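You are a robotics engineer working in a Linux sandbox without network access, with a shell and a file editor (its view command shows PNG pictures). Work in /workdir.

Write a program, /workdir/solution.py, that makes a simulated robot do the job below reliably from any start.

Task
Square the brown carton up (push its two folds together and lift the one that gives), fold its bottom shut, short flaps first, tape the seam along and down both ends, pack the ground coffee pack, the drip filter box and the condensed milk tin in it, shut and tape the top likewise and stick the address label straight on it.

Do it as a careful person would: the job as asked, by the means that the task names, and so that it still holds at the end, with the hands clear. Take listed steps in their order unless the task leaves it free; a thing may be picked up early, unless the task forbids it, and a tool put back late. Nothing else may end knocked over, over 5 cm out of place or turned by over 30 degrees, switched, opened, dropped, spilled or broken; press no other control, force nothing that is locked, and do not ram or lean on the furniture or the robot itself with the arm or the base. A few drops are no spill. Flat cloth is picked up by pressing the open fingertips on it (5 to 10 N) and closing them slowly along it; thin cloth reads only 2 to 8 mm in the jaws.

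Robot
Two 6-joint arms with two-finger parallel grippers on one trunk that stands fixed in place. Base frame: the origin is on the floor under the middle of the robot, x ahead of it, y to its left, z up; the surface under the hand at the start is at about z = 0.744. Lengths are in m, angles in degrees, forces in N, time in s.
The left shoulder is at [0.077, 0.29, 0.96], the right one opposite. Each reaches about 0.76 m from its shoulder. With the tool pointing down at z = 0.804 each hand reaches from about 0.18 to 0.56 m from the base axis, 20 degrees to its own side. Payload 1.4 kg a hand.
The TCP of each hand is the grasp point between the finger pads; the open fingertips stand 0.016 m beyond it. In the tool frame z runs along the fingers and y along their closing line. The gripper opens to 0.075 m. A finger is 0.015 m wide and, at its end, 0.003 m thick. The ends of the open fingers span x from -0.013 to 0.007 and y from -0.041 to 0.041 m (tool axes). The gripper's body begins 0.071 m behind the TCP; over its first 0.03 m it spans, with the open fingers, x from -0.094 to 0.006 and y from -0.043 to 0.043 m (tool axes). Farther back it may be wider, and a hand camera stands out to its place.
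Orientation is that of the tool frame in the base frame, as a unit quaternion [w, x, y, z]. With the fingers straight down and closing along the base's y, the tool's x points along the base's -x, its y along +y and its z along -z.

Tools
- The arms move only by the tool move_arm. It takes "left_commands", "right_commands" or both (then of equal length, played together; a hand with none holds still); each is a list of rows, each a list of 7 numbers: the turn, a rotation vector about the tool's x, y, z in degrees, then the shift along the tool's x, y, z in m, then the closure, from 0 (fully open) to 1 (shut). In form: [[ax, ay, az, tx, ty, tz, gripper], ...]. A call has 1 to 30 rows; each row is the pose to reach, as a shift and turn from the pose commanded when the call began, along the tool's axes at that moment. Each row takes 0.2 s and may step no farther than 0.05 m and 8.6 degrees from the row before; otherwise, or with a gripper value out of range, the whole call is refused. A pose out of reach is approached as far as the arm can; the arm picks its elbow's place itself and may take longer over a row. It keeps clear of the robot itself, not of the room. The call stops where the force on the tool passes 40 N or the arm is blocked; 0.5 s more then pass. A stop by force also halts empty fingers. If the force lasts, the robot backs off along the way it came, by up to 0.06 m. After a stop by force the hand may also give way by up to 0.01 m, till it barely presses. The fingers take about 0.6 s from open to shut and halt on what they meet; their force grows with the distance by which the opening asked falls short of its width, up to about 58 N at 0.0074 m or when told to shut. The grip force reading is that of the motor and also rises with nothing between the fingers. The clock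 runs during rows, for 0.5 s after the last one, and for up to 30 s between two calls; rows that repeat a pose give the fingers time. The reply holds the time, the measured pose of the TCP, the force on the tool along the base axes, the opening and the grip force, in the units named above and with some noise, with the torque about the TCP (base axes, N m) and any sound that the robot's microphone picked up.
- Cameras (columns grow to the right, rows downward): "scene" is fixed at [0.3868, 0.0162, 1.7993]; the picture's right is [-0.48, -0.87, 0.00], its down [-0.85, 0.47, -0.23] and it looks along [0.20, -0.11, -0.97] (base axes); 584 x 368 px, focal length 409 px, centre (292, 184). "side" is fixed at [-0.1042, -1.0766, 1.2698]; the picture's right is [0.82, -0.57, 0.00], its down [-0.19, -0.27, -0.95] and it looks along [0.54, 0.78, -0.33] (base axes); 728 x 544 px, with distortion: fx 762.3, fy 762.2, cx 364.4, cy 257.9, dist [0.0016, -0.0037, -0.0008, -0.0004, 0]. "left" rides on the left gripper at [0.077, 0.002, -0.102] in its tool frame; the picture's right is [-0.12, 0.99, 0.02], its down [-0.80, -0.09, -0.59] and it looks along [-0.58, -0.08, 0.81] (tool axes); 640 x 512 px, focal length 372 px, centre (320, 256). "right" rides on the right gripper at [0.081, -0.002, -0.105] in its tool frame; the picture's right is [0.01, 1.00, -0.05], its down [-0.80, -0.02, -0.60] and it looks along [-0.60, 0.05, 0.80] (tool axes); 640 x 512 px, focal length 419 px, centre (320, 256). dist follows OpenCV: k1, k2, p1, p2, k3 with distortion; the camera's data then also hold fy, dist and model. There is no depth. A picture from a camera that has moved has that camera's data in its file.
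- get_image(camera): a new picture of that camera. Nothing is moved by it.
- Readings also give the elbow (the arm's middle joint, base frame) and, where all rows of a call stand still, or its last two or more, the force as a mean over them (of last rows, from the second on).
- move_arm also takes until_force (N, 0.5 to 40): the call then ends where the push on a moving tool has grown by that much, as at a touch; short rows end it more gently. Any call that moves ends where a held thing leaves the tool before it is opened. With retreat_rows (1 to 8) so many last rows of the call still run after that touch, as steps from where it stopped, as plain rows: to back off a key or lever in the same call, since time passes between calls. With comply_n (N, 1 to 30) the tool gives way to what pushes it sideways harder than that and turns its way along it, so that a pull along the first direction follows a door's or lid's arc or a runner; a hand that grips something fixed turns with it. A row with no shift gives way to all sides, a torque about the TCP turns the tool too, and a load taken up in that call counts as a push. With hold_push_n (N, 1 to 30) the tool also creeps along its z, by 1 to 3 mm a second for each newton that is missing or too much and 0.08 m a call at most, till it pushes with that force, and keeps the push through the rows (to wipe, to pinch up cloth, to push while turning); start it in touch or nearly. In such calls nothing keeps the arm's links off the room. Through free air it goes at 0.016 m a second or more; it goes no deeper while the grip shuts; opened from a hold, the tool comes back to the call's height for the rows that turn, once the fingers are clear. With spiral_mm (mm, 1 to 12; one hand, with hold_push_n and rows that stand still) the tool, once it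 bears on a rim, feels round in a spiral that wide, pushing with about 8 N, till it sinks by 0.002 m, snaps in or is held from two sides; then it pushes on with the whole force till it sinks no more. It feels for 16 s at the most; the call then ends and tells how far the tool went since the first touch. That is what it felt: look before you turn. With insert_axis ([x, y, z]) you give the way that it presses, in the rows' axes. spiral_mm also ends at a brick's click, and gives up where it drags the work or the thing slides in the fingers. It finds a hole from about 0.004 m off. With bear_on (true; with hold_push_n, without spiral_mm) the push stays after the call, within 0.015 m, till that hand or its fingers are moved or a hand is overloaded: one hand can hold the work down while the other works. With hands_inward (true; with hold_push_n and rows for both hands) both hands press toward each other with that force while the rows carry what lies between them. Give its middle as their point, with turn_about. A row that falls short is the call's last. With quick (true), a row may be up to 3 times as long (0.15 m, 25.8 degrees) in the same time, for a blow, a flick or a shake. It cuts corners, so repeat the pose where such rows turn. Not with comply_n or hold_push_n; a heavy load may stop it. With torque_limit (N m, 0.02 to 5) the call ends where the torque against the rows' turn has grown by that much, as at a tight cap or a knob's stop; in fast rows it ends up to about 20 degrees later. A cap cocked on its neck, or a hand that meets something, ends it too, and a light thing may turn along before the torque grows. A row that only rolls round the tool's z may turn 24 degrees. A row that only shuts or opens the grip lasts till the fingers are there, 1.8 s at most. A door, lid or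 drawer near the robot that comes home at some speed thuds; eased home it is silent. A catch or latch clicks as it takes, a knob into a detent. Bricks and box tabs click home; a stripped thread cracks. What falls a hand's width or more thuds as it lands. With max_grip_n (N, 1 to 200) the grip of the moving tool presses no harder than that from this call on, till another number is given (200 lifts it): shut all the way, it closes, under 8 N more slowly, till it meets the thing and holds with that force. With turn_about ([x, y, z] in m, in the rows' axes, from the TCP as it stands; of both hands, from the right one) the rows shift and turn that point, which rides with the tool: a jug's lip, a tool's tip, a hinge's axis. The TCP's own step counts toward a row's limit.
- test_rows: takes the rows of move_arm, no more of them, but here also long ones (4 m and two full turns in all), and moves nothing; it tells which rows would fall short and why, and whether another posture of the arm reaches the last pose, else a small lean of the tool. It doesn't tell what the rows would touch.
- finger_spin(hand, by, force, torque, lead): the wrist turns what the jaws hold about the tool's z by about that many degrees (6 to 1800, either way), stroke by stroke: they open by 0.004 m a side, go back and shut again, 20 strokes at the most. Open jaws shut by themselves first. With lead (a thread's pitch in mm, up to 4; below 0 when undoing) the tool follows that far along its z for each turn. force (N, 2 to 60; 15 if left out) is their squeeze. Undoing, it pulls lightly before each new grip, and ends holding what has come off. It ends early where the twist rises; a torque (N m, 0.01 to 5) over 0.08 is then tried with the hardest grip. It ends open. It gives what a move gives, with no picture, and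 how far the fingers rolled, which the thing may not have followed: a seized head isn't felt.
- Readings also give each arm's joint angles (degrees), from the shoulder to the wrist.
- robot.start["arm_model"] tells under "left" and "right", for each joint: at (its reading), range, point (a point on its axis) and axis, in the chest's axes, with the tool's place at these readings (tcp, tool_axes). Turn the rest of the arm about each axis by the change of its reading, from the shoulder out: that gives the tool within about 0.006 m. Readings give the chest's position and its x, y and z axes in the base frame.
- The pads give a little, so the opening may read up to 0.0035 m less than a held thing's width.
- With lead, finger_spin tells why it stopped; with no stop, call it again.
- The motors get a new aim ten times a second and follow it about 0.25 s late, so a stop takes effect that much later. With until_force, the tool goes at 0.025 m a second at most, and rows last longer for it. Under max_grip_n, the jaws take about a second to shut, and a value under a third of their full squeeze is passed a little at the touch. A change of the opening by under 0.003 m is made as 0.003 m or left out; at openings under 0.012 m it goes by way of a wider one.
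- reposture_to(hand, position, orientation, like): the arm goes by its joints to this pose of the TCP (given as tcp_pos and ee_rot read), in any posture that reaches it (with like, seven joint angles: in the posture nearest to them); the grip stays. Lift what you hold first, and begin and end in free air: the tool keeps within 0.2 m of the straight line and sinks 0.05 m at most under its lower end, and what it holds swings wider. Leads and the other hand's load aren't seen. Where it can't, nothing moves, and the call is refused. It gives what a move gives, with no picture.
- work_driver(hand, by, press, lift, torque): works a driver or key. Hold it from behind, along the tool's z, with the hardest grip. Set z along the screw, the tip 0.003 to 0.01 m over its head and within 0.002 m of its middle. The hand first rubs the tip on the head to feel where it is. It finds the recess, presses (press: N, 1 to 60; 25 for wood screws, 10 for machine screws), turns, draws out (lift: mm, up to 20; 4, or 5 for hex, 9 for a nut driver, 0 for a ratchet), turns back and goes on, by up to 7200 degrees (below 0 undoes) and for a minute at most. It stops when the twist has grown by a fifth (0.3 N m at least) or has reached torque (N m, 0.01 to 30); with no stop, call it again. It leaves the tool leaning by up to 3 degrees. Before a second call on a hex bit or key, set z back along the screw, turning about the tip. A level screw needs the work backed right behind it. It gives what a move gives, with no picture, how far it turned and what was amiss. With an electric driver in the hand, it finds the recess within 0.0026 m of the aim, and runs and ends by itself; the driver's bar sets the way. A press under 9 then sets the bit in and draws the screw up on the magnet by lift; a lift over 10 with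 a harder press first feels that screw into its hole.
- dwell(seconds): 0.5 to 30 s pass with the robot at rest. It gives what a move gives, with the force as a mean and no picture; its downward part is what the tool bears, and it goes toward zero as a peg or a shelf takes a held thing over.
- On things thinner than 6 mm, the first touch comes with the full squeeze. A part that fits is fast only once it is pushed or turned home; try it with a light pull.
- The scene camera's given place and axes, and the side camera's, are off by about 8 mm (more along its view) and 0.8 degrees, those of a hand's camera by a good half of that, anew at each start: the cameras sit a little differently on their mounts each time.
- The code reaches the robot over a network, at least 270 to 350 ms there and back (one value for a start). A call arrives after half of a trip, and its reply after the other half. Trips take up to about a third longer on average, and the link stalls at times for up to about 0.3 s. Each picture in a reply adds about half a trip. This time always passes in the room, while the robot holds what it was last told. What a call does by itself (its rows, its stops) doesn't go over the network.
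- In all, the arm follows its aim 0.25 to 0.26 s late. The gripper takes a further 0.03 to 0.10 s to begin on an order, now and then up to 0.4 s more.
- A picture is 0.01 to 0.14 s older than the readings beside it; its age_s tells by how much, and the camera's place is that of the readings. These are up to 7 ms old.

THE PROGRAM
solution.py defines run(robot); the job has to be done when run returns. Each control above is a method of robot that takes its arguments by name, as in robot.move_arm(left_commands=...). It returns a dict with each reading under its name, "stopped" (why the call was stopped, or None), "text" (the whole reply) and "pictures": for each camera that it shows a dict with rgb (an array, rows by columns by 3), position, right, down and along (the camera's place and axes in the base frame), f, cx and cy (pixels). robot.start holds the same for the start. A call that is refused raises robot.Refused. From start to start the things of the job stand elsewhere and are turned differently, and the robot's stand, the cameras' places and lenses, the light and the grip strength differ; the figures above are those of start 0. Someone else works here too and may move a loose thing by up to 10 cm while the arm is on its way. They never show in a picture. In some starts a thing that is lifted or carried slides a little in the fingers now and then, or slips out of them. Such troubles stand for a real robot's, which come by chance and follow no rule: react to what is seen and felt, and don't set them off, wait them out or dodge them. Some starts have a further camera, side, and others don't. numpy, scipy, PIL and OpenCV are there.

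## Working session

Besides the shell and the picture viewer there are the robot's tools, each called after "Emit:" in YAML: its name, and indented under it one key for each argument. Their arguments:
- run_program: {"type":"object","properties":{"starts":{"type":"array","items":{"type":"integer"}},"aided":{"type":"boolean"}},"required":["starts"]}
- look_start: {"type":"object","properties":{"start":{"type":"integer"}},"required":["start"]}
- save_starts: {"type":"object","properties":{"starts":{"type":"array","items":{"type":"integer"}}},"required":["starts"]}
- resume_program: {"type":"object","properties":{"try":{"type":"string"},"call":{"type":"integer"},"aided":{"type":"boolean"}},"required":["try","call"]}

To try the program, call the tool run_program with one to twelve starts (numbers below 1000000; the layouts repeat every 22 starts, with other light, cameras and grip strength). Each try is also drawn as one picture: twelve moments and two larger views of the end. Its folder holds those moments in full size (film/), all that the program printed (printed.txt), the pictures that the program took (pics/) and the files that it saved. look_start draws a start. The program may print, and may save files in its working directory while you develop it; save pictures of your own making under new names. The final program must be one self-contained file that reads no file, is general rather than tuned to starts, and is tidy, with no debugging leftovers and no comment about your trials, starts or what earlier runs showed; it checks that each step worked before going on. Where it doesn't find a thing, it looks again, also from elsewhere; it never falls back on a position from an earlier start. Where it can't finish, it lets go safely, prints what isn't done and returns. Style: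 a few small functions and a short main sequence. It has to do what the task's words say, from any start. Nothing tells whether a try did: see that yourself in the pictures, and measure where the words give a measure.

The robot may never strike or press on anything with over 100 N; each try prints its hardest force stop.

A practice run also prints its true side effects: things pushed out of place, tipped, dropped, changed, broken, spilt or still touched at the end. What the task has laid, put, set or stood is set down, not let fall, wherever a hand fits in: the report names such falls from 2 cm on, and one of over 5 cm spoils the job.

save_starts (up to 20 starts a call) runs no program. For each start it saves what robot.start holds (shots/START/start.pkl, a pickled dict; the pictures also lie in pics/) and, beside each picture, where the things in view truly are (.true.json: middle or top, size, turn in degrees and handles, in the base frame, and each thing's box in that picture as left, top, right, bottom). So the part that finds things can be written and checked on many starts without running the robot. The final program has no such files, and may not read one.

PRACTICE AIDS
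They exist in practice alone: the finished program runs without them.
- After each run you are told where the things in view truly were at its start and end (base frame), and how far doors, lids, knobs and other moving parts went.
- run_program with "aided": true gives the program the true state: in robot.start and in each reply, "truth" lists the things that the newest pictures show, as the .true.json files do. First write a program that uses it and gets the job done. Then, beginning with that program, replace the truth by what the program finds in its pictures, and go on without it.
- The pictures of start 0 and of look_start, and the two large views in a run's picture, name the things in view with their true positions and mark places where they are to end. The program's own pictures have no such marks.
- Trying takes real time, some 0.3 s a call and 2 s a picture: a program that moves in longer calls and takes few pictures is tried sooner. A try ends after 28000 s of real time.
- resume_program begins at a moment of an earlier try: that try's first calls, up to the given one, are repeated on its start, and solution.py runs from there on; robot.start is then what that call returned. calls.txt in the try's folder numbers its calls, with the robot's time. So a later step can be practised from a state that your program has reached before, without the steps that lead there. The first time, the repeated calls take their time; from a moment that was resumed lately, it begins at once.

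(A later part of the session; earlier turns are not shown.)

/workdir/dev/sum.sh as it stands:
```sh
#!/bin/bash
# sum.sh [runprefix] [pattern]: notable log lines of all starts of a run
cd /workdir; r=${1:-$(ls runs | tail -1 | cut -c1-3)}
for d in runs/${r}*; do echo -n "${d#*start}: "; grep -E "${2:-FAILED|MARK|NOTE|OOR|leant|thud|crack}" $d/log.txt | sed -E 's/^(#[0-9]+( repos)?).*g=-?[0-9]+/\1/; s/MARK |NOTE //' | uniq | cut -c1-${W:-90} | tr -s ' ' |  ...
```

Emit:
run_program:
  starts: [3,46,50,51,56,57,58,59,60,61,62,63]
  aided: true

```text
start 3: the program ran to its end; ended at 1398 s after 721 calls; force stops 0; side effects: none; picture: runs/077_start3/film.png
truly, at the start (base frame, m): brown carton middle [0.365, -0.091, 0.751], turned -83.0 degrees; ground coffee pack middle [0.311, 0.262, 0.77], turned -73.0 degrees; brown carton inside top [0.32, -0.096, 0.827], turned -83.0 degrees; drip filter box middle [0.309, 0.133, 0.784], turned -24.0 degrees; condensed milk tin middle [0.382, 0.287, 0.777], turned -39.0 degrees; address label middle [0.615, 0.224, 0.824], turned -56.0 degrees; brown carton left bottom flap middle [0.276, -0.066, 0.757], turned to 0.0 degrees (shut 90.0, open 0.0); brown carton front bottom flap middle [0.276, -0.102, 0.751], turned to 0.0 degrees (shut 90.0, open 0.0); brown carton left wall middle [0.36, -0.056, 0.757], turned to 2.0 degrees (shut 90.0, open 0.0); brown carton left top flap middle [0.445, -0.046, 0.757], turned to 0.0 degrees (shut 90.0, open 0.0); brown carton back bottom flap middle [0.295, -0.251, 0.76], turned to 0.0 degrees (shut 90.0, open 0.0); brown carton front top flap middle [0.453, -0.08, 0.751], turned to 0.0 degrees (shut 90.0, open 0.0); brown carton back wall middle [0.383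, -0.24, 0.76], turned to 178.0 degrees (shut 90.0, open 0.0); brown carton right bottom flap middle [0.303, -0.285, 0.753], turned to -0.0 degrees (shut 90.0, open 0.0); brown carton right wall middle [0.387, -0.275, 0.753], turned to 2.0 degrees (shut 90.0, open 0.0); brown carton back top flap middle [0.471, -0.229, 0.76], turned to 0.0 degrees (shut 90.0, open 0.0)
truly, at the end (base frame, m): brown carton middle [0.508, -0.13, 0.801], turned -98.0 degrees; address label middle [0.465, -0.122, 0.854], turned 172.0 degrees; brown carton right top flap middle [0.422, -0.193, 0.848], turned to 89.9 degrees (shut 90.0, open 0.0); brown carton right wall middle [0.417, -0.231, 0.801], turned to 89.5 degrees (shut 90.0, open 0.0); brown carton left top flap middle [0.442, -0.047, 0.848], turned to 89.9 degrees (shut 90.0, open 0.0); brown carton back top flap middle [0.393, -0.115, 0.852], turned to 90.2 degrees (shut 90.0, open 0.0); brown carton left wall middle [0.447, -0.009, 0.801], turned to 89.5 degrees (shut 90.0, open 0.0); brown carton back wall middle [0.356, -0.11, 0.801], turned to 90.5 degrees (shut 90.0, open 0.0); brown carton front top flap middle [0.47, -0.124, 0.852], turned to 90.2 degrees (shut 90.0, open 0.0); brown carton back bottom flap middle [0.394, -0.115, 0.751], turned to 90.0 degrees (shut 90.0, open 0.0); red tape gun middle [0.511, -0.455, 0.778], turned -34.0 degrees
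truly, parts that move: brown carton left bottom flap turns from 90 (shut) to 0 (open) degrees: 0 at the start, 0 to 95 on the way, 89.7 at the end; brown carton front bottom flap turns from 90 (shut) to 0 (open) degrees: 0 at the start, -1.1 to 90.3 on the way, 90.2 at the end; brown carton left wall turns from 90 (shut) to 0 (open) degrees: 2 at the start, 2 to 135 on the way, 89.5 at the end; brown carton left top flap turns from 90 (shut) to 0 (open) degrees: 0 at the start, -1 to 94.9 on the way, 89.9 at the end; brown carton back bottom flap turns from 90 (shut) to 0 (open) degrees: 0 at the start, -12.6 to 90.3 on the way, 90 at the end; brown carton front top flap turns from 90 (shut) to 0 (open) degrees: 0 at the start, -13 to 90.3 on the way, 90.2 at the end; brown carton back wall turns from 90 (shut) to 0 (open) degrees: 178 at the start, 45 to 178 on the way, 90.5 at the end; brown carton right bottom flap turns from 90 (shut) to 0 (open) degrees: -0 at the start, -0 to 90 on the way, 89.7 at the end

start 46: the program ran to its end; ended at 480 s after 252 calls; force stops 0; side effects: none; picture: runs/077_start46/film.png
truly, at the start (base frame, m): brown carton middle [0.457, -0.057, 0.737], turned -83.0 degrees; ground coffee pack middle [0.344, 0.247, 0.758], turned 87.0 degrees; brown carton inside top [0.413, -0.063, 0.814], turned -83.0 degrees; drip filter box middle [0.437, 0.111, 0.772], turned -14.0 degrees; condensed milk tin middle [0.489, 0.271, 0.764], turned -115.0 degrees; address label middle [0.594, 0.145, 0.81], turned -108.0 degrees; brown carton left bottom flap middle [0.369, -0.033, 0.744], turned to 0.0 degrees (shut 90.0, open 0.0); brown carton front bottom flap middle [0.369, -0.069, 0.737], turned to 0.0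 degrees (shut 90.0, open 0.0); brown carton back bottom flap middle [0.388, -0.217, 0.746], turned to 0.0 degrees (shut 90.0, open 0.0); brown carton left wall middle [0.453, -0.022, 0.744], turned to 2.0 degrees (shut 90.0, open 0.0); brown carton right bottom flap middle [0.397, -0.252, 0.74], turned to -0.0 degrees (shut 90.0, open 0.0); brown carton back wall middle [0.476, -0.206, 0.746], turned to 178.0 degrees (shut 90.0, open 0.0); brown carton left top flap middle [0.537, -0.012, 0.744], turned to 0.0 degrees (shut 90.0, open 0.0); brown carton right wall middle [0.481, -0.241, 0.74], turned to 2.0 degrees (shut 90.0, open 0.0); label feeder middle [0.619, 0.137, 0.773], turned -108.0 degrees; brown carton front top flap middle [0.545, -0.046, 0.737], turned to 0.0 degrees (shut 90.0, open 0.0)
truly, at the end (base frame, m): brown carton middle [0.457, -0.1, 0.737], turned -101.0 degrees; ground coffee pack middle [0.344, 0.247, 0.758], turned 87.0 degrees; brown carton inside top [0.413, -0.091, 0.814], turned -101.0 degrees; drip filter box middle [0.436, 0.112, 0.772], turned -15.0 degrees; condensed milk tin middle [0.489, 0.271, 0.764], turned -115.0 degrees; address label middle [0.594, 0.145, 0.81], turned -108.0 degrees; brown carton left wall middle [0.464, -0.065, 0.744], turned to 2.0 degrees (shut 90.0, open 0.0); brown carton left bottom flap middle [0.38, -0.049, 0.744], turned to -0.0 degrees (shut 90.0, open 0.0); brown carton right wall middle [0.42, -0.281, 0.74], turned to 2.0 degrees (shut 90.0, open 0.0); brown carton back wall middle [0.427, -0.247, 0.746], turned to 178.0 degrees (shut 90.0, open 0.0); brown carton left top flap middle [0.547, -0.082, 0.744], turned to 0.0 degrees (shut 90.0, open 0.0); brown carton right bottom flap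 middle [0.337, -0.265, 0.74], turned to -0.0 degrees (shut 90.0, open 0.0); brown carton right top flap middle [0.503, -0.298, 0.74], turned to 0.0 degrees (shut 90.0, open 0.0); brown carton front bottom flap middle [0.369, -0.082, 0.737], turned to 0.4 degrees (shut 90.0, open 0.0); brown carton back bottom flap middle [0.34, -0.229, 0.746], turned to 0.0 degrees (shut 90.0, open 0.0); brown carton back top flap middle [0.514, -0.264, 0.746], turned to 0.0 degrees (shut 90.0, open 0.0)
truly, parts that move: brown carton left bottom flap turns from 90 (shut) to 0 (open) degrees: 0 at the start, 0 to 0 on the way, -0 at the end; brown carton front bottom flap turns from 90 (shut) to 0 (open) degrees: 0 at the start, 0 to 0.4 on the way, 0.4 at the end; brown carton back bottom flap turns from 90 (shut) to 0 (open) degrees: 0 at the start, 0 to 0 on the way, 0 at the end; brown carton left wall turns from 90 (shut) to 0 (open) degrees: 2 at the start, 2 to 2 on the way, 2 at the end; brown carton right bottom flap turns from 90 (shut) to 0 (open) degrees: -0 at the start, -0 to -0 on the way, -0 at the end; brown carton back wall turns from 90 (shut) to 0 (open) degrees: 178 at the start, 178 to 178 on the way, 178 at the end; brown carton left top flap turns from 90 (shut) to 0 (open) degrees: 0 at the start, 0 to 0 on the way, 0 at the end; brown carton right wall turns from 90 (shut) to 0 (open) degrees: 2 at the start, 2 to 2 on the way, 2 at the end
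FAILED it did not work

start 50: the program ran to its end; ended at 446 s after 233 calls; force stops 0; side effects: none; picture: runs/077_start50/film.png
truly, at the start (base frame, m): brown carton middle [0.434, -0.053, 0.744], turned -111.0 degrees; ground coffee pack middle [0.393, 0.255, 0.764], turned -136.0 degrees; brown carton inside top [0.392, -0.037, 0.821], turned -111.0 degrees; drip filter box middle [0.435, 0.117, 0.777], turned -115.0 degrees; condensed milk tin middle [0.488, 0.223, 0.771], turned 74.0 degrees; address label middle [0.583, 0.144, 0.817], turned -93.0 degrees; brown carton back bottom flap middle [0.298, -0.162, 0.753], turned to 0.0 degrees (shut 90.0, open 0.0); brown carton front bottom flap middle [0.351, -0.022, 0.744], turned to 0.0 degrees (shut 90.0, open 0.0); brown carton right bottom flap middle [0.289, -0.196, 0.747], turned to -0.0 degrees (shut 90.0, open 0.0); brown carton left bottom flap middle [0.367, 0.01, 0.75], turned to 0.0 degrees (shut 90.0, open 0.0); brown carton back wall middle [0.381, -0.193, 0.753], turned to 178.0 degrees (shut 90.0, open 0.0); brown carton right wall middle [0.368, -0.226, 0.747], turned to 2.0 degrees (shut 90.0, open 0.0); brown carton left wall middle [0.447, -0.02, 0.75], turned to 2.0 degrees (shut 90.0, open 0.0); brown carton back top flap middle [0.464, -0.225, 0.753], turned to 0.0 degrees (shut 90.0, open 0.0); brown carton front top flap middle [0.517, -0.085, 0.744], turned to 0.0 degrees (shut 90.0, open 0.0); brown carton right top flap middle [0.448, -0.256, 0.747], turned to -0.0 degrees (shut 90.0, open 0.0)
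truly, at the end (base frame, m): brown carton middle [0.478, -0.04, 0.744], turned -106.0 degrees; ground coffee pack middle [0.393, 0.255, 0.764], turned -136.0 degrees; brown carton inside top [0.435, -0.028, 0.821], turned -106.0 degrees; drip filter box middle [0.435, 0.117, 0.777], turned -115.0 degrees; condensed milk tin middle [0.488, 0.223, 0.771], turned 74.0 degrees; address label middle [0.583, 0.145, 0.817], turned -94.0 degrees; brown carton left wall middle [0.487, -0.006, 0.75], turned to 2.0 degrees (shut 90.0, open 0.0); brown carton left bottom flap middle [0.406, 0.017, 0.75], turned to 0.0 degrees (shut 90.0, open 0.0); brown carton left top flap middle [0.569, -0.029, 0.75], turned to 0.0 degrees (shut 90.0, open 0.0); label feeder middle [0.609, 0.143, 0.78], turned -94.0 degrees; brown carton front bottom flap middle [0.392, -0.016, 0.744], turned to 0.3 degrees (shut 90.0, open 0.0); brown carton right wall middle [0.427, -0.218, 0.747], turned to 2.0 degrees (shut 90.0, open 0.0); brown carton front top flap middle [0.563, -0.064, 0.744], turned to 0.0 degrees (shut 90.0, open 0.0); brown carton right top flap middle [0.509, -0.241, 0.747], turned to -0.0 degrees (shut 90.0, open 0.0); brown carton right bottom flap middle [0.346, -0.195, 0.747], turned to -0.0 degrees (shut 90.0, open 0.0); brown carton back wall middle [0.437, -0.184, 0.753], turned to 178.0 degrees (shut 90.0, open 0.0)
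truly, parts that move: brown carton back bottom flap turns from 90 (shut) to 0 (open) degrees: 0 at the start, 0 to 0 on the way, 0 at the end; brown carton front bottom flap turns from 90 (shut) to 0 (open) degrees: 0 at the start, 0 to 0.3 on the way, 0.3 at the end; brown carton right bottom flap turns from 90 (shut) to 0 (open) degrees: -0 at the start, -0 to -0 on the way, -0 at the end; brown carton left bottom flap turns from 90 (shut) to 0 (open) degrees: 0 at the start, 0 to 0 on the way, 0 at the end; brown carton back wall turns from 90 (shut) to 0 (open) degrees: 178 at the start, 178 to 178 on the way, 178 at the end; brown carton right wall turns from 90 (shut) to 0 (open) degrees: 2 at the start, 2 to 2 on the way, 2 at the end; brown carton left wall turns from 90 (shut) to 0 (open) degrees: 2 at the start, 2 to 2 on the way, 2 at the end; brown carton back top flap turns from 90 (shut) to 0 (open) degrees: 0 at the start, 0 to 0 on the way, 0 at the end
FAILED it did not work

start 51: the program ran to its end; ended at 1097 s after 558 calls; force stops 5, the hardest at 65 N; side effects: none; picture: runs/077_start51/film.png
truly, at the start (base frame, m): brown carton middle [0.494, -0.155, 0.748], turned -97.0 degrees; ground coffee pack middle [0.479, 0.101, 0.767], turned 92.0 degrees; brown carton inside top [0.45, -0.149, 0.824], turned -97.0 degrees; drip filter box middle [0.531, 0.204, 0.779], turned 179.0 degrees; condensed milk tin middle [0.62, 0.028, 0.777], turned -51.0 degrees; address label middle [0.677, 0.174, 0.821], turned -96.0 degrees; brown carton left bottom flap middle [0.414, -0.109, 0.754], turned to 0.0 degrees (shut 90.0, open 0.0); brown carton front bottom flap middle [0.406, -0.143, 0.748], turned to 0.0 degrees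 (shut 90.0, open 0.0); brown carton back bottom flap middle [0.387, -0.292, 0.757], turned to 0.0 degrees (shut 90.0, open 0.0); brown carton left wall middle [0.499, -0.12, 0.754], turned to 2.0 degrees (shut 90.0, open 0.0); brown carton right bottom flap middle [0.386, -0.327, 0.75], turned to -0.0 degrees (shut 90.0, open 0.0); brown carton back wall middle [0.475, -0.303, 0.757], turned to 178.0 degrees (shut 90.0, open 0.0); brown carton right wall middle [0.47, -0.338, 0.75], turned to 2.0 degrees (shut 90.0, open 0.0); brown carton left top flap middle [0.583, -0.131, 0.754], turned to 0.0 degrees (shut 90.0, open 0.0); brown carton front top flap middle [0.582, -0.166, 0.748], turned to 0.0 degrees (shut 90.0, open 0.0); label feeder middle [0.703, 0.172, 0.783], turned -96.0 degrees
truly, at the end (base frame, m): brown carton middle [0.445, -0.328, 0.901], turned -94.0 degrees; ground coffee pack middle [0.575, -0.31, 0.767], turned -103.0 degrees; brown carton inside top [0.49, -0.331, 0.824], turned -94.0 degrees; drip filter box middle [0.531, 0.204, 0.779], turned 179.0 degrees; condensed milk tin middle [0.62, 0.028, 0.777], turned -51.0 degrees; address label middle [0.677, 0.174, 0.821], turned -96.0 degrees; brown carton front bottom flap middle [0.496, -0.331, 0.863], turned to 90.2 degrees (shut 90.0, open 0.0); brown carton left bottom flap middle [0.496, -0.259, 0.825], turned to 89.9 degrees (shut 90.0, open 0.0); brown carton front top flap middle [0.356, -0.323, 0.9], turned to 1.6 degrees (shut 90.0, open 0.0); brown carton right bottom flap middle [0.487, -0.406, 0.824], turned to 89.9 degrees (shut 90.0, open 0.0); brown carton left wall middle [0.452, -0.218, 0.824], turned to 88.9 degrees (shut 90.0, open 0.0); brown carton back bottom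 flap middle [0.495, -0.334, 0.786], turned to 90.2 degrees (shut 90.0, open 0.0); brown carton right wall middle [0.438, -0.441, 0.824], turned to 88.9 degrees (shut 90.0, open 0.0); brown carton left top flap middle [0.367, -0.212, 0.824], turned to 0.0 degrees (shut 90.0, open 0.0); brown carton right top flap middle [0.353, -0.436, 0.825], turned to -0.0 degrees (shut 90.0, open 0.0); brown carton back wall middle [0.445, -0.331, 0.748], turned to 91.1 degrees (shut 90.0, open 0.0)
truly, parts that move: brown carton left bottom flap turns from 90 (shut) to 0 (open) degrees: 0 at the start, 0 to 97.4 on the way, 89.9 at the end; brown carton front bottom flap turns from 90 (shut) to 0 (open) degrees: 0 at the start, -0.4 to 90.3 on the way, 90.2 at the end; brown carton back bottom flap turns from 90 (shut) to 0 (open) degrees: 0 at the start, -11.7 to 90.3 on the way, 90.2 at the end; brown carton left wall turns from 90 (shut) to 0 (open) degrees: 2 at the start, 2 to 135 on the way, 88.9 at the end; brown carton right bottom flap turns from 90 (shut) to 0 (open) degrees: -0 at the start, -0 to 98 on the way, 89.9 at the end; brown carton back wall turns from 90 (shut) to 0 (open) degrees: 178 at the start, 45 to 178 on the way, 91.1 at the end; brown carton right wall turns from 90 (shut) to 0 (open) degrees: 2 at the start, 2 to 135 on the way, 88.9 at the end; brown carton left top flap turns from 90 (shut) to 0 (open) degrees: 0 at the start, 0 to 0 on the way, 0 at the end
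FAILED stopped in row 8 (right hand): the force on the tool passed its limit at 57 N (the readings are from after the stop); the commanded pose is now the measured one

start 56: the program ran to its end; ended at 552 s after 318 calls; force stops 0; side effects: none; picture: runs/077_start56/film.png
truly, at the start (base frame, m): ground coffee pack middle [0.596, 0.089, 0.759], turned 24.0 degrees; brown carton inside top [0.437, -0.129, 0.816], turned -129.0 degrees; drip filter box middle [0.512, 0.005, 0.77], turned -18.0 degrees; condensed milk tin middle [0.431, 0.05, 0.768], turned -125.0 degrees; address label middle [0.653, -0.032, 0.812], turned -117.0 degrees; brown carton back bottom flap middle [0.308, -0.218, 0.748], turned to 0.0 degrees (shut 90.0, open 0.0); brown carton right bottom flap middle [0.289, -0.247, 0.741], turned to -0.0 degrees (shut 90.0, open 0.0); brown carton back wall middle [0.377, -0.274, 0.748], turned to 178.0 degrees (shut 90.0, open 0.0); brown carton right wall middle [0.354, -0.301, 0.741], turned to 2.0 degrees (shut 90.0, open 0.0); brown carton back top flap middle [0.446, -0.33, 0.748], turned to 0.0 degrees (shut 90.0, open 0.0); brown carton front bottom flap middle [0.403, -0.101, 0.739], turned to 0.0 degrees (shut 90.0, open 0.0); brown carton right top flap middle [0.42, -0.355, 0.741], turned to -0.0 degrees (shut 90.0, open 0.0); brown carton left bottom flap middle [0.428, -0.077, 0.745], turned to 0.0 degrees (shut 90.0, open 0.0); brown carton left wall middle [0.494, -0.13, 0.745], turned to 2.0 degrees (shut 90.0, open 0.0); red tape gun middle [0.214, -0.468, 0.766], turned 16.0 degrees; brown carton front top flap middle [0.54, -0.214, 0.739], turned to 0.0 degrees (shut 90.0, open 0.0)
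truly, at the end (base frame, m): brown carton middle [0.398, -0.06, 0.739], turned -114.0 degrees; ground coffee pack middle [0.599, 0.172, 0.759], turned 0.0 degrees; brown carton inside top [0.357, -0.042, 0.816], turned -114.0 degrees; drip filter box middle [0.597, 0.255, 0.77], turned 58.0 degrees; condensed milk tin middle [0.641, 0.1, 0.768], turned 157.0 degrees; address label middle [0.653, -0.032, 0.812], turned -117.0 degrees; red tape gun middle [0.157, -0.52, 0.766], turned 27.0 degrees; brown carton left wall middle [0.412, -0.028, 0.745], turned to 2.0 degrees (shut 90.0, open 0.0); brown carton left bottom flap middle [0.335, 0.006, 0.745], turned to -0.0 degrees (shut 90.0, open 0.0); brown carton right wall middle [0.323, -0.229, 0.741], turned to 2.0 degrees (shut 90.0, open 0.0); brown carton left top flap middle [0.49, -0.063, 0.745], turned to 0.0 degrees (shut 90.0, open 0.0); brown carton right bottom flap middle [0.245, -0.195, 0.741], turned to 0.0 degrees (shut 90.0, open 0.0); brown carton back wall middle [0.337, -0.197, 0.748], turned to 178.0 degrees (shut 90.0, open 0.0); brown carton right top flap middle [0.401, -0.264, 0.741], turned to -0.0 degrees (shut 90.0, open 0.0); brown carton back bottom flap middle [0.256, -0.161, 0.748], turned to -0.0 degrees (shut 90.0, open 0.0); brown carton front bottom flap middle [0.317, -0.024, 0.739], turned to 0.0 degrees (shut 90.0, open 0.0)
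truly, parts that move: brown carton back bottom flap turns from 90 (shut) to 0 (open) degrees: 0 at the start, 0 to 0 on the way, -0 at the end; brown carton right bottom flap turns from 90 (shut) to 0 (open) degrees: -0 at the start, -0 to -0 on the way, 0 at the end; brown carton back wall turns from 90 (shut) to 0 (open) degrees: 178 at the start, 178 to 178 on the way, 178 at the end; brown carton right wall turns from 90 (shut) to 0 (open) degrees: 2 at the start, 2 to 2 on the way, 2 at the end; brown carton back top flap turns from 90 (shut) to 0 (open) degrees: 0 at the start, 0 to 0 on the way, 0 at the end; brown carton front bottom flap turns from 90 (shut) to 0 (open) degrees: 0 at the start, 0 to 0 on the way, 0 at the end; brown carton right top flap turns from 90 (shut) to 0 (open) degrees: -0 at the start, -0 to -0 on the way, -0 at the end; brown carton left bottom flap turns from 90 (shut) to 0 (open) degrees: 0 at the start, 0 to 0 on the way, -0 at the end
FAILED a pose was out of reach

start 57: the program ran to its end; ended at 464 s after 233 calls; force stops 0; side effects: none; picture: runs/077_start57/film.png
truly, at the start (base frame, m): brown carton middle [0.291, -0.195, 0.737], turned -116.0 degrees; ground coffee pack middle [0.36, -0.034, 0.755], turned -65.0 degrees; brown carton inside top [0.251, -0.175, 0.814], turned -116.0 degrees; drip filter box middle [0.635, 0.054, 0.769], turned 20.0 degrees; condensed milk tin middle [0.455, 0.061, 0.765], turned 61.0 degrees; address label middle [0.618, -0.157, 0.811], turned -129.0 degrees; brown carton left bottom flap middle [0.231, -0.126, 0.744], turned to 0.0 degrees (shut 90.0, open 0.0); brown carton left wall middle [0.307, -0.163, 0.744], turned to 2.0 degrees (shut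 90.0, open 0.0); brown carton front bottom flap middle [0.212, -0.155, 0.737], turned to 0.0 degrees (shut 90.0, open 0.0); brown carton front top flap middle [0.371, -0.234, 0.737], turned to 0.0 degrees (shut 90.0, open 0.0); brown carton left top flap middle [0.383, -0.201, 0.744], turned to 0.0 degrees (shut 90.0, open 0.0); brown carton back wall middle [0.225, -0.329, 0.747], turned to 178.0 degrees (shut 90.0, open 0.0); brown carton back top flap middle [0.304, -0.369, 0.747], turned to 0.0 degrees (shut 90.0, open 0.0); brown carton back bottom flap middle [0.145, -0.29, 0.747], turned to 0.0 degrees (shut 90.0, open 0.0); leaflet middle [0.518, -0.542, 0.868], turned -130.0 degrees; label feeder middle [0.638, -0.173, 0.773], turned -129.0 degrees
truly, at the end (base frame, m): brown carton middle [0.291, -0.195, 0.737], turned -116.0 degrees; ground coffee pack middle [0.527, 0.157, 0.755], turned -19.0 degrees; brown carton inside top [0.251, -0.175, 0.814], turned -116.0 degrees; drip filter box middle [0.635, 0.054, 0.769], turned 20.0 degrees; condensed milk tin middle [0.628, 0.155, 0.765], turned -156.0 degrees; address label middle [0.618, -0.157, 0.811], turned -129.0 degrees; brown carton left wall middle [0.307, -0.163, 0.744], turned to 2.0 degrees (shut 90.0, open 0.0); brown carton left bottom flap middle [0.231, -0.126, 0.744], turned to 0.0 degrees (shut 90.0, open 0.0); brown carton left top flap middle [0.383, -0.201, 0.744], turned to 0.0 degrees (shut 90.0, open 0.0); brown carton back wall middle [0.225, -0.329, 0.747], turned to 178.0 degrees (shut 90.0, open 0.0); brown carton front bottom flap middle [0.212, -0.155, 0.737], turned to 0.0 degrees (shut 90.0, open 0.0); brown carton front top flap middle [0.371, -0.234, 0.737], turned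 to 0.0 degrees (shut 90.0, open 0.0); brown carton back top flap middle [0.304, -0.369, 0.747], turned to 0.0 degrees (shut 90.0, open 0.0); brown carton back bottom flap middle [0.145, -0.29, 0.747], turned to 0.0 degrees (shut 90.0, open 0.0)
truly, parts that move: brown carton left bottom flap turns from 90 (shut) to 0 (open) degrees: 0 at the start, 0 to 0 on the way, 0 at the end; brown carton left wall turns from 90 (shut) to 0 (open) degrees: 2 at the start, 2 to 2 on the way, 2 at the end; brown carton front bottom flap turns from 90 (shut) to 0 (open) degrees: 0 at the start, 0 to 0 on the way, 0 at the end; brown carton front top flap turns from 90 (shut) to 0 (open) degrees: 0 at the start, 0 to 0 on the way, 0 at the end; brown carton left top flap turns from 90 (shut) to 0 (open) degrees: 0 at the start, 0 to 0 on the way, 0 at the end; brown carton back wall turns from 90 (shut) to 0 (open) degrees: 178 at the start, 178 to 178 on the way, 178 at the end; brown carton back top flap turns from 90 (shut) to 0 (open) degrees: 0 at the start, 0 to 0 on the way, 0 at the end; brown carton back bottom flap turns from 90 (shut) to 0 (open) degrees: 0 at the start, 0 to 0 on the way, 0 at the end
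FAILED a pose was out of reach

start 58: the program ran to its end; ended at 466 s after 250 calls; force stops 0; side effects: none; picture: runs/077_start58/film.png
truly, at the start (base frame, m): brown carton middle [0.474, -0.182, 0.734], turned -99.0 degrees; ground coffee pack middle [0.47, 0.109, 0.754], turned 81.0 degrees; brown carton inside top [0.43, -0.175, 0.811], turned -99.0 degrees; drip filter box middle [0.556, 0.037, 0.769], turned -172.0 degrees; condensed milk tin middle [0.577, 0.234, 0.762], turned -134.0 degrees; address label middle [0.71, 0.072, 0.808], turned -97.0 degrees; brown carton left bottom flap middle [0.396, -0.134, 0.741], turned to 0.0 degrees (shut 90.0, open 0.0); brown carton front bottom flap middle [0.386, -0.168, 0.734], turned to 0.0 degrees (shut 90.0, open 0.0); brown carton left wall middle [0.479, -0.147, 0.741], turned to 2.0 degrees (shut 90.0, open 0.0); brown carton back bottom flap middle [0.363, -0.316, 0.743], turned to 0.0 degrees (shut 90.0, open 0.0); brown carton right bottom flap middle [0.361, -0.352, 0.737], turned to -0.0 degrees (shut 90.0, open 0.0); brown carton back wall middle [0.451, -0.33, 0.743], turned to 178.0 degrees (shut 90.0, open 0.0); brown carton left top flap middle [0.563, -0.161, 0.741], turned to 0.0 degrees (shut 90.0, open 0.0); brown carton front top flap middle [0.562, -0.196, 0.734], turned to 0.0 degrees (shut 90.0, open 0.0); brown carton right wall middle [0.445, -0.365, 0.737], turned to 2.0 degrees (shut 90.0, open 0.0); brown carton back top flap middle [0.538, -0.344, 0.743], turned to 0.0 degrees (shut 90.0, open 0.0)
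truly, at the end (base frame, m): brown carton middle [0.435, -0.111, 0.734], turned -104.0 degrees; ground coffee pack middle [0.47, 0.109, 0.754], turned 81.0 degrees; brown carton inside top [0.392, -0.1, 0.811], turned -104.0 degrees; drip filter box middle [0.565, 0.055, 0.769], turned -179.0 degrees; condensed milk tin middle [0.577, 0.234, 0.762], turned -134.0 degrees; address label middle [0.71, 0.072, 0.808], turned -97.0 degrees; brown carton left wall middle [0.444, -0.077, 0.741], turned to 2.0 degrees (shut 90.0, open 0.0); brown carton left bottom flap middle [0.362, -0.056, 0.741], turned to 0.0 degrees (shut 90.0, open 0.0); brown carton left top flap middle [0.526, -0.098, 0.741], turned to 0.0 degrees (shut 90.0, open 0.0); brown carton front bottom flap middle [0.349, -0.089, 0.734], turned to 0.3 degrees (shut 90.0, open 0.0); brown carton right wall middle [0.39, -0.29, 0.737], turned to 2.0 degrees (shut 90.0, open 0.0); brown carton front top flap middle [0.522, -0.133, 0.734], turned to 0.0 degrees (shut 90.0, open 0.0); brown carton right bottom flap middle [0.308, -0.269, 0.737], turned to -0.0 degrees (shut 90.0, open 0.0); brown carton right top flap middle [0.472, -0.311, 0.737], turned to -0.0 degrees (shut 90.0, open 0.0); brown carton back wall middle [0.399, -0.256, 0.743], turned to 178.0 degrees (shut 90.0, open 0.0); brown carton back bottom flap middle [0.312, -0.234, 0.743], turned to 0.0 degrees (shut 90.0, open 0.0)
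truly, parts that move: brown carton left bottom flap turns from 90 (shut) to 0 (open) degrees: 0 at the start, 0 to 0 on the way, 0 at the end; brown carton front bottom flap turns from 90 (shut) to 0 (open) degrees: 0 at the start, 0 to 0.3 on the way, 0.3 at the end; brown carton left wall turns from 90 (shut) to 0 (open) degrees: 2 at the start, 2 to 2 on the way, 2 at the end; brown carton back bottom flap turns from 90 (shut) to 0 (open) degrees: 0 at the start, 0 to 0 on the way, 0 at the end; brown carton right bottom flap turns from 90 (shut) to 0 (open) degrees: -0 at the start, -0 to -0 on the way, -0 at the end; brown carton back wall turns from 90 (shut) to 0 (open) degrees: 178 at the start, 178 to 178 on the way, 178 at the end; brown carton left top flap turns from 90 (shut) to 0 (open) degrees: 0 at the start, 0 to 0 on the way, 0 at the end; brown carton front top flap turns from 90 (shut) to 0 (open) degrees: 0 at the start, 0 to 0 on the way, 0 at the end
FAILED it did not work

start 59: the program ran to its end; ended at 1496 s after 755 calls; force stops 0; side effects: none; picture: runs/077_start59/film.png
truly, at the start (base frame, m): brown carton middle [0.484, -0.062, 0.746], turned -56.0 degrees; ground coffee pack middle [0.43, 0.166, 0.766], turned -48.0 degrees; brown carton inside top [0.447, -0.087, 0.823], turned -56.0 degrees; drip filter box middle [0.498, 0.356, 0.779], turned -135.0 degrees; condensed milk tin middle [0.552, 0.243, 0.774], turned 164.0 degrees; address label middle [0.677, 0.186, 0.82], turned -93.0 degrees; brown carton left bottom flap middle [0.394, -0.081, 0.753], turned to 0.0 degrees (shut 90.0, open 0.0); brown carton front bottom flap middle [0.41, -0.112, 0.746], turned to 0.0 degrees (shut 90.0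, open 0.0); brown carton left wall middle [0.464, -0.033, 0.753], turned to 2.0 degrees (shut 90.0, open 0.0); brown carton back bottom flap middle [0.495, -0.236, 0.755], turned to 0.0 degrees (shut 90.0, open 0.0); brown carton left top flap middle [0.534, 0.015, 0.753], turned to 0.0 degrees (shut 90.0, open 0.0); brown carton front top flap middle [0.557, -0.012, 0.746], turned to 0.0 degrees (shut 90.0, open 0.0); brown carton right bottom flap middle [0.518, -0.263, 0.749], turned to -0.0 degrees (shut 90.0, open 0.0); brown carton back wall middle [0.568, -0.186, 0.755], turned to 178.0 degrees (shut 90.0, open 0.0); brown carton right wall middle [0.588, -0.215, 0.749], turned to 2.0 degrees (shut 90.0, open 0.0); brown carton back top flap middle [0.642, -0.136, 0.755], turned to 0.0 degrees (shut 90.0, open 0.0)
truly, at the end (base frame, m): brown carton middle [0.512, -0.093, 0.797], turned -101.0 degrees; address label middle [0.471, -0.082, 0.849], turned 168.0 degrees; brown carton left top flap middle [0.45, -0.007, 0.844], turned to 89.9 degrees (shut 90.0, open 0.0); brown carton back top flap middle [0.398, -0.073, 0.847], turned to 90.2 degrees (shut 90.0, open 0.0); brown carton right top flap middle [0.423, -0.152, 0.844], turned to 89.9 degrees (shut 90.0, open 0.0); brown carton back wall middle [0.361, -0.066, 0.797], turned to 90.6 degrees (shut 90.0, open 0.0); brown carton right wall middle [0.416, -0.189, 0.797], turned to 89.4 degrees (shut 90.0, open 0.0); brown carton left wall middle [0.457, 0.031, 0.797], turned to 89.4 degrees (shut 90.0, open 0.0); brown carton front top flap middle [0.475, -0.086, 0.847], turned to 90.2 degrees (shut 90.0, open 0.0); red tape gun middle [0.507, -0.412, 0.773], turned -36.0 degrees; brown carton back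 bottom flap middle [0.398, -0.073, 0.746], turned to 90.0 degrees (shut 90.0, open 0.0)
truly, parts that move: brown carton left bottom flap turns from 90 (shut) to 0 (open) degrees: 0 at the start, 0 to 99.7 on the way, 89.7 at the end; brown carton front bottom flap turns from 90 (shut) to 0 (open) degrees: 0 at the start, -1.2 to 90.3 on the way, 90 at the end; brown carton left wall turns from 90 (shut) to 0 (open) degrees: 2 at the start, 2 to 135 on the way, 89.4 at the end; brown carton back bottom flap turns from 90 (shut) to 0 (open) degrees: 0 at the start, -11.6 to 90.3 on the way, 90 at the end; brown carton left top flap turns from 90 (shut) to 0 (open) degrees: 0 at the start, 0 to 107 on the way, 89.9 at the end; brown carton front top flap turns from 90 (shut) to 0 (open) degrees: 0 at the start, -12 to 90.3 on the way, 90.2 at the end; brown carton right bottom flap turns from 90 (shut) to 0 (open) degrees: -0 at the start, -0 to 90 on the way, 89.7 at the end; brown carton back wall turns from 90 (shut) to 0 (open) degrees: 178 at the start, 45 to 178 on the way, 90.6 at the end

start 60: the program ran to its end; ended at 804 s after 401 calls; force stops 2, the hardest at 50 N; side effects: parcel gun on the floor; parcel back bottom is still touched; parcel front bottom is still touched; picture: runs/077_start60/film.png
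truly, at the start (base frame, m): brown carton middle [0.436, -0.098, 0.736], turned -79.0 degrees; ground coffee pack middle [0.423, 0.283, 0.755], turned -97.0 degrees; brown carton inside top [0.392, -0.106, 0.813], turned -79.0 degrees; drip filter box middle [0.524, 0.223, 0.767], turned 29.0 degrees; condensed milk tin middle [0.456, 0.076, 0.765], turned 147.0 degrees; address label middle [0.669, 0.129, 0.81], turned -115.0 degrees; brown carton left bottom flap middle [0.346, -0.08, 0.743], turned to 0.0 degrees (shut 90.0, open 0.0); brown carton front bottom flap middle [0.349, -0.115, 0.736], turned to 0.0 degrees (shut 90.0, open 0.0); brown carton left wall middle [0.429, -0.063, 0.743], turned to 2.0 degrees (shut 90.0, open 0.0); brown carton back bottom flap middle [0.379, -0.262, 0.745], turned to 0.0 degrees (shut 90.0, open 0.0); brown carton back wall middle [0.466, -0.244, 0.745], turned to 178.0 degrees (shut 90.0, open 0.0); brown carton left top flap middle [0.512, -0.046, 0.743], turned to 0.0 degrees (shut 90.0, open 0.0); brown carton right bottom flap middle [0.39, -0.296, 0.739], turned to -0.0 degrees (shut 90.0, open 0.0); brown carton front top flap middle [0.523, -0.08, 0.736], turned to 0.0 degrees (shut 90.0, open 0.0); brown carton right wall middle [0.473, -0.279, 0.739], turned to 2.0 degrees (shut 90.0, open 0.0); brown carton back top flap middle [0.553, -0.227, 0.745], turned to 0.0 degrees (shut 90.0, open 0.0)
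truly, at the end (base frame, m): brown carton middle [0.434, -0.221, 0.861], turned -63.0 degrees; ground coffee pack middle [0.423, 0.283, 0.755], turned -97.0 degrees; brown carton inside top [0.502, -0.186, 0.905], turned -63.0 degrees; drip filter box middle [0.524, 0.223, 0.767], turned 29.0 degrees; condensed milk tin middle [0.456, 0.076, 0.765], turned 147.0 degrees; address label middle [0.669, 0.129, 0.81], turned -115.0 degrees; brown carton left bottom flap middle [0.469, -0.121, 0.908], turned to 90.0 degrees (shut 90.0, open 0.0); brown carton front bottom flap middle [0.468, -0.203, 0.911], turned to 90.3 degrees (shut 90.0, open 0.0); brown carton back bottom flap middle [0.537, -0.169, 0.911], turned to 90.3 degrees (shut 90.0, open 0.0); brown carton left wall middle [0.452, -0.087, 0.861], turned to 89.4 degrees (shut 90.0, open 0.0); brown carton back wall middle [0.571, -0.152, 0.861], turned to 90.6 degrees (shut 90.0, open 0.0); brown carton right bottom flap middle [0.536, -0.252, 0.908], turned to 90.0 degrees (shut 90.0, open 0.0); brown carton left top flap middle [0.451, -0.087, 0.776], turned to -0.1 degrees (shut 90.0, open 0.0); brown carton front top flap middle [0.433, -0.221, 0.772], turned to -0.1 degrees (shut 90.0, open 0.0); brown carton right wall middle [0.553, -0.286, 0.861], turned to 89.4 degrees (shut 90.0, open 0.0); brown carton back top flap middle [0.567, -0.154, 0.772], turned to 6.5 degrees (shut 90.0, open 0.0)
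truly, parts that move: brown carton left bottom flap turns from 90 (shut) to 0 (open) degrees: 0 at the start, 0 to 113.3 on the way, 90 at the end; brown carton front bottom flap turns from 90 (shut) to 0 (open) degrees: 0 at the start, -0.9 to 90.3 on the way, 90.3 at the end; brown carton left wall turns from 90 (shut) to 0 (open) degrees: 2 at the start, 2 to 135 on the way, 89.4 at the end; brown carton back bottom flap turns from 90 (shut) to 0 (open) degrees: 0 at the start, -11.5 to 90.3 on the way, 90.3 at the end; brown carton back wall turns from 90 (shut) to 0 (open) degrees: 178 at the start, 45 to 178 on the way, 90.6 at the end; brown carton left top flap turns from 90 (shut) to 0 (open) degrees: 0 at the start, -0.1 to 0.1 on the way, -0.1 at the end; brown carton right bottom flap turns from 90 (shut) to 0 (open) degrees: -0 at the start, -0 to 90 on the way, 90 at the end; brown carton front top flap turns from 90 (shut) to 0 (open) degrees: 0 at the start, -3.4 to 3 on the way, -0.1 at the end
FAILED the tape gun was not found

start 61: the program ran to its end; ended at 1016 s after 523 calls; force stops 6, the hardest at 49 N; side effects: none; picture: runs/077_start61/film.png
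truly, at the start (base frame, m): brown carton middle [0.48, -0.105, 0.738], turned -97.0 degrees; ground coffee pack middle [0.375, 0.138, 0.755], turned 78.0 degrees; brown carton inside top [0.435, -0.099, 0.814], turned -97.0 degrees; drip filter box middle [0.534, 0.084, 0.768], turned 177.0 degrees; condensed milk tin middle [0.467, 0.259, 0.766], turned 166.0 degrees; address label middle [0.639, 0.089, 0.811], turned -97.0 degrees; brown carton front bottom flap middle [0.392, -0.094, 0.738], turned to 0.0 degrees (shut 90.0, open 0.0); brown carton left bottom flap middle [0.4, -0.06, 0.744], turned to 0.0 degrees (shut 90.0, open 0.0); brown carton back bottom flap middle [0.374, -0.243, 0.747], turned to 0.0 degrees (shut 90.0, open 0.0); brown carton left wall middle [0.484, -0.07, 0.744], turned to 2.0 degrees (shut 90.0, open 0.0); brown carton right bottom flap middle [0.373, -0.278, 0.74], turned to -0.0 degrees (shut 90.0, open 0.0); brown carton back wall middle [0.462, -0.253, 0.747], turned to 178.0 degrees (shut 90.0, open 0.0); brown carton right wall middle [0.458, -0.288, 0.74], turned to 2.0 degrees (shut 90.0, open 0.0); brown carton left top flap middle [0.568, -0.08, 0.744], turned to 0.0 degrees (shut 90.0, open 0.0); brown carton front top flap middle [0.568, -0.115, 0.738], turned to 0.0 degrees (shut 90.0, open 0.0); brown carton back top flap middle [0.55, -0.264, 0.747], turned to 0.0 degrees (shut 90.0, open 0.0)
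truly, at the end (base frame, m): brown carton middle [0.62, -0.123, 0.891], turned -86.0 degrees; ground coffee pack middle [0.399, 0.082, 0.755], turned 147.0 degrees; drip filter box middle [0.534, 0.084, 0.768], turned 177.0 degrees; condensed milk tin middle [0.467, 0.259, 0.766], turned 166.0 degrees; address label middle [0.639, 0.089, 0.811], turned -97.0 degrees; brown carton front top flap middle [0.531, -0.13, 0.89], turned to 1.5 degrees (shut 90.0, open 0.0); brown carton left top flap middle [0.527, -0.019, 0.814], turned to 0.6 degrees (shut 90.0, open 0.0); brown carton left wall middle [0.611, -0.012, 0.814], turned to 89.4 degrees (shut 90.0, open 0.0); brown carton front bottom flap middle [0.67, -0.119, 0.853], turned to 90.2 degrees (shut 90.0, open 0.0); label feeder middle [0.665, 0.086, 0.773], turned -97.0 degrees; brown carton back top flap middle [0.531, -0.131, 0.738], turned to 1.1 degrees (shut 90.0, open 0.0); brown carton right top flap middle [0.544, -0.241, 0.815], turned to 1.0 degrees (shut 90.0, open 0.0)
truly, parts that move: brown carton front bottom flap turns from 90 (shut) to 0 (open) degrees: 0 at the start, -0.6 to 90.3 on the way, 90.2 at the end; brown carton left bottom flap turns from 90 (shut) to 0 (open) degrees: 0 at the start, 0 to 100.1 on the way, 89.9 at the end; brown carton back bottom flap turns from 90 (shut) to 0 (open) degrees: 0 at the start, -11.2 to 90.3 on the way, 90.2 at the end; brown carton left wall turns from 90 (shut) to 0 (open) degrees: 2 at the start, 2 to 135 on the way, 89.4 at the end; brown carton right bottom flap turns from 90 (shut) to 0 (open) degrees: -0 at the start, -0 to 90 on the way, 89.9 at the end; brown carton back wall turns from 90 (shut) to 0 (open) degrees: 178 at the start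, 45 to 178 on the way, 90.6 at the end; brown carton right wall turns from 90 (shut) to 0 (open) degrees: 2 at the start, 2 to 135 on the way, 89.4 at the end; brown carton left top flap turns from 90 (shut) to 0 (open) degrees: 0 at the start, 0 to 0.6 on the way, 0.6 at the end
FAILED stopped in row 7 (right hand): the force on the tool passed its limit at 41 N (the readings are from after the stop); the commanded pose is now the measured one

start 62: the program ran to its end; ended at 1424 s after 724 calls; force stops 0; side effects: none; picture: runs/077_start62/film.png
truly, at the start (base frame, m): brown carton middle [0.459, -0.114, 0.733], turned -81.0 degrees; ground coffee pack middle [0.484, 0.262, 0.752], turned 146.0 degrees; brown carton inside top [0.415, -0.121, 0.809], turned -81.0 degrees; drip filter box middle [0.456, 0.131, 0.763], turned -86.0 degrees; condensed milk tin middle [0.604, 0.228, 0.758], turned -127.0 degrees; address label middle [0.674, 0.119, 0.806], turned -95.0 degrees; brown carton left bottom flap middle [0.37, -0.092, 0.739], turned to 0.0 degrees (shut 90.0, open 0.0); brown carton front bottom flap middle [0.371, -0.128, 0.733], turned to 0.0 degrees (shut 90.0, open 0.0); brown carton left wall middle [0.454, -0.079, 0.739], turned to 2.0 degrees (shut 90.0, open 0.0); brown carton back bottom flap middle [0.394, -0.276, 0.742], turned to 0.0 degrees (shut 90.0, open 0.0); brown carton right bottom flap middle [0.403, -0.31, 0.735], turned to -0.0 degrees (shut 90.0, open 0.0); brown carton back wall middle [0.482, -0.262, 0.742], turned to 178.0 degrees (shut 90.0, open 0.0); brown carton left top flap middle [0.538, -0.067, 0.739], turned to 0.0 degrees (shut 90.0, open 0.0); brown carton right wall middle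 [0.487, -0.297, 0.735], turned to 2.0 degrees (shut 90.0, open 0.0); brown carton front top flap middle [0.547, -0.101, 0.733], turned to 0.0 degrees (shut 90.0, open 0.0); brown carton back top flap middle [0.569, -0.249, 0.742], turned to 0.0 degrees (shut 90.0, open 0.0)
truly, at the end (base frame, m): brown carton middle [0.52, -0.225, 0.783], turned -53.0 degrees; address label middle [0.484, -0.249, 0.836], turned -143.0 degrees; brown carton back top flap middle [0.429, -0.296, 0.834], turned to 90.2 degrees (shut 90.0, open 0.0); brown carton back wall middle [0.399, -0.319, 0.783], turned to 90.5 degrees (shut 90.0, open 0.0); brown carton left top flap middle [0.415, -0.213, 0.83], turned to 90.0 degrees (shut 90.0, open 0.0); brown carton right top flap middle [0.504, -0.331, 0.83], turned to 90.0 degrees (shut 90.0, open 0.0); brown carton front top flap middle [0.49, -0.248, 0.834], turned to 90.3 degrees (shut 90.0, open 0.0); brown carton left wall middle [0.392, -0.183, 0.783], turned to 89.5 degrees (shut 90.0, open 0.0); brown carton back bottom flap middle [0.429, -0.296, 0.733], turned to 90.0 degrees (shut 90.0, open 0.0); brown carton right wall middle [0.527, -0.361, 0.783], turned to 89.5 degrees (shut 90.0, open 0.0)
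truly, parts that move: brown carton left bottom flap turns from 90 (shut) to 0 (open) degrees: 0 at the start, 0 to 98.7 on the way, 89.7 at the end; brown carton front bottom flap turns from 90 (shut) to 0 (open) degrees: 0 at the start, -1.3 to 90.3 on the way, 90.2 at the end; brown carton left wall turns from 90 (shut) to 0 (open) degrees: 2 at the start, 2 to 135 on the way, 89.5 at the end; brown carton back bottom flap turns from 90 (shut) to 0 (open) degrees: 0 at the start, -11.3 to 90.3 on the way, 90 at the end; brown carton right bottom flap turns from 90 (shut) to 0 (open) degrees: -0 at the start, -0 to 91.4 on the way, 89.7 at the end; brown carton back wall turns from 90 (shut) to 0 (open) degrees: 178 at the start, 45 to 178 on the way, 90.5 at the end; brown carton left top flap turns from 90 (shut) to 0 (open) degrees: 0 at the start, -0.1 to 100.3 on the way, 90 at the end; brown carton right wall turns from 90 (shut) to 0 (open) degrees: 2 at the start, 2 to 135 on the way, 89.5 at the end

start 63: the program ran to its end; ended at 1278 s after 657 calls; force stops 0; side effects: none; picture: runs/077_start63/film.png
truly, at the start (base frame, m): brown carton middle [0.451, -0.059, 0.735], turned -13.0 degrees; ground coffee pack middle [0.392, 0.26, 0.753], turned 150.0 degrees; brown carton inside top [0.441, -0.103, 0.812], turned -13.0 degrees; drip filter box middle [0.513, 0.205, 0.769], turned 99.0 degrees; condensed milk tin middle [0.359, 0.111, 0.762], turned 136.0 degrees; address label middle [0.634, 0.203, 0.809], turned -118.0 degrees; brown carton left bottom flap middle [0.398, -0.135, 0.742], turned to 0.0 degrees (shut 90.0, open 0.0); brown carton left wall middle [0.417, -0.052, 0.742], turned to 2.0 degrees (shut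 90.0, open 0.0); brown carton front bottom flap middle [0.431, -0.146, 0.735], turned to 0.0 degrees (shut 90.0, open 0.0); brown carton left top flap middle [0.435, 0.031, 0.742], turned to 0.0 degrees (shut 90.0, open 0.0); brown carton front top flap middle [0.47, 0.027, 0.735], turned to 0.0 degrees (shut 90.0, open 0.0); brown carton back bottom flap middle [0.578, -0.179, 0.744], turned to 0.0 degrees (shut 90.0, open 0.0); brown carton back wall middle [0.597, -0.092, 0.744], turned to 178.0 degrees (shut 90.0, open 0.0); label feeder middle [0.657, 0.191, 0.771], turned -118.0 degrees; brown carton right bottom flap middle [0.613, -0.182, 0.738], turned to -0.0 degrees (shut 90.0, open 0.0); brown carton back top flap middle [0.616, -0.005, 0.744], turned to 0.0 degrees (shut 90.0, open 0.0)
truly, at the end (base frame, m): brown carton middle [0.501, -0.128, 0.786], turned -96.0 degrees; address label middle [0.456, -0.121, 0.839], turned 172.0 degrees; brown carton right top flap middle [0.417, -0.193, 0.833], turned to 89.8 degrees (shut 90.0, open 0.0); brown carton right wall middle [0.413, -0.231, 0.786], turned to 89.5 degrees (shut 90.0, open 0.0); brown carton back top flap middle [0.386, -0.117, 0.837], turned to 90.1 degrees (shut 90.0, open 0.0); brown carton left top flap middle [0.433, -0.047, 0.833], turned to 89.8 degrees (shut 90.0, open 0.0); brown carton back wall middle [0.348, -0.113, 0.786], turned to 90.5 degrees (shut 90.0, open 0.0); brown carton front top flap middle [0.463, -0.124, 0.837], turned to 90.0 degrees (shut 90.0, open 0.0); brown carton right bottom flap middle [0.417, -0.193, 0.739], turned to 89.7 degrees (shut 90.0, open 0.0); brown carton left wall middle [0.437, -0.009, 0.786], turned to 89.5 degrees (shut 90.0, open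 0.0); brown carton back bottom flap middle [0.386, -0.117, 0.735], turned to 90.0 degrees (shut 90.0, open 0.0)
truly, parts that move: brown carton left bottom flap turns from 90 (shut) to 0 (open) degrees: 0 at the start, 0 to 95.3 on the way, 89.7 at the end; brown carton left wall turns from 90 (shut) to 0 (open) degrees: 2 at the start, 2 to 135 on the way, 89.5 at the end; brown carton front bottom flap turns from 90 (shut) to 0 (open) degrees: 0 at the start, -1.5 to 90.3 on the way, 90 at the end; brown carton left top flap turns from 90 (shut) to 0 (open) degrees: 0 at the start, -0.7 to 93.3 on the way, 89.8 at the end; brown carton front top flap turns from 90 (shut) to 0 (open) degrees: 0 at the start, -12.6 to 90.1 on the way, 90 at the end; brown carton back bottom flap turns from 90 (shut) to 0 (open) degrees: 0 at the start, -12.4 to 90.3 on the way, 90 at the end; brown carton back wall turns from 90 (shut) to 0 (open) degrees: 178 at the start, 45 to 178 on the way, 90.5 at the end; brown carton right bottom flap turns from 90 (shut) to 0 (open) degrees: -0 at the start, -0 to 90 on the way, 89.7 at the end
```

```bash
cd /workdir
W=70 dev/sum.sh 077 'FAILED|STOPPED|OOR|leant|thud|crack|span|MARK (room|tube|bottom|upright|tin|top|home)' | sed 's/stopped in row/row/g; s/STOPPED/S/g' | cut -c1-620
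```

```text
3: room 120; span 0.37; span 0.354;tube 165;bottom 292;upright 326; S pack the grip missed; S pack the condensed milk tin has been moved;tin 509; S shut_and_tape the hand does not hold both long flaps;top 633;home 721;
46: room 129; span 0.371; span 0.37; span 0.369; span 0.367;FAILED it did not work;
50: room 110; span 0.373; span 0.372; span 0.373; span 0.376;FAILED it did not work;
51: room 112; span 0.367; span 0.351;tube 156; S shut_and_tape the tape has gaps;bottom 340;upright 360; S pack row 9 (right hand): the force on the tool pa; S pack row 9 (right hand): the force on the tool pa; S pack row 8 (right hand): the force on the tool pa; S pack row 8 (right hand): the force on the tool pa;FAILED row 8 (right hand): the force on the tool passed its;
56: room 180;#192 right OOR: row 4 (row 4: the arm would meet the robot's body; sho; S square_up a pose was out of reach;#211 right OOR: row 4 (row 4: the arm would meet the robot's body; sho; S square_up a pose was out of reach;#232 right OOR: row 4 (row 4: the arm would meet the robot's body; sho; S square_up a pose was out of reach;#252 right OOR: row 4 (row 4: the arm would meet the robot's body; sho; S square_up a pose was out of reach;#272 right OOR: row 4 (row 4: the arm would meet the robot's body; sho; S square_up a pose was out of reach;#291 right OOR: row 4 (row 4: the arm would meet the robot's body; 
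57: #147 right OOR: row 20 (row 20: the arm would meet the robot's body; s; S drag_flat a pose was out of reach;#160 right OOR: row 19 (row 19: the arm would meet the robot's body; s; S drag_flat a pose was out of reach;#173 right OOR: row 20 (row 20: the arm would meet the robot's body; s; S drag_flat a pose was out of reach;#186 right OOR: row 20 (row 20: the arm would meet the robot's body; s; S drag_flat a pose was out of reach;#199 right OOR: row 19 (row 19: the arm would meet the robot's body; s; S drag_flat a pose was out of reach;#212 right OOR: row 19 (row 19: the arm would meet the robot's body; s; S dr
58:  S bring_gun the gun has been moved;room 128; span 0.372; span 0.369; span 0.368; span 0.366; span 0.367; span 0.366;FAILED it did not work;
59: room 114; span 0.369; span 0.349;tube 160; S fetch_gun row 8 (right hand): the held thing left;bottom 323;#359 left OOR: row 12 (row 12: the arm would meet the other arm; short; S stand_up a pose was out of reach;#360 the left forearm leant on something, up to 5 N;upright 363;tin 506; S shut_and_tape the tape has gaps;top 678;home 755;
60:  S bring_gun the gun has been moved;room 122; span 0.364;tube 148;#252 the left forearm leant on something, up to 6 N; S shut_and_tape the tape has gaps;#305 right OOR: row 10 (row 10: the arm would meet the other arm; shor; S shut_and_tape a pose was out of reach;#367 right OOR: row 5 (row 5: the arm would meet the other arm; short ; S shut_and_tape a pose was out of reach;#369 right OOR: row 4 (row 4: the arm would meet the other arm; short ;#370 left OOR: row 1 (row 1: the arm would meet the other arm; short b;#375 left OOR: row 6 (row 6: the arm would meet the other arm; short b;#376 heard: thud, thud, th
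61: room 113; span 0.366; span 0.35;tube 157;bottom 290;upright 310; S pack row 9 (right hand): the force on the tool pa; S pack row 11 (right hand): the force on the tool p; S pack row 10 (right hand): the force on the tool p; S pack row 11 (right hand): the force on the tool p; S pack row 7 (right hand): the force on the tool pa;FAILED row 7 (right hand): the force on the tool passed its;
62: room 113; span 0.367; span 0.351;tube 158; S shut_and_tape the tape has gaps;bottom 347;upright 381; S pack the condensed milk tin has been moved;tin 545;top 658;home 724;
63: room 115; span 0.367; span 0.351;tube 160;bottom 296;upright 329; S pack the condensed milk tin has been moved;tin 470;top 581;home 657;
```

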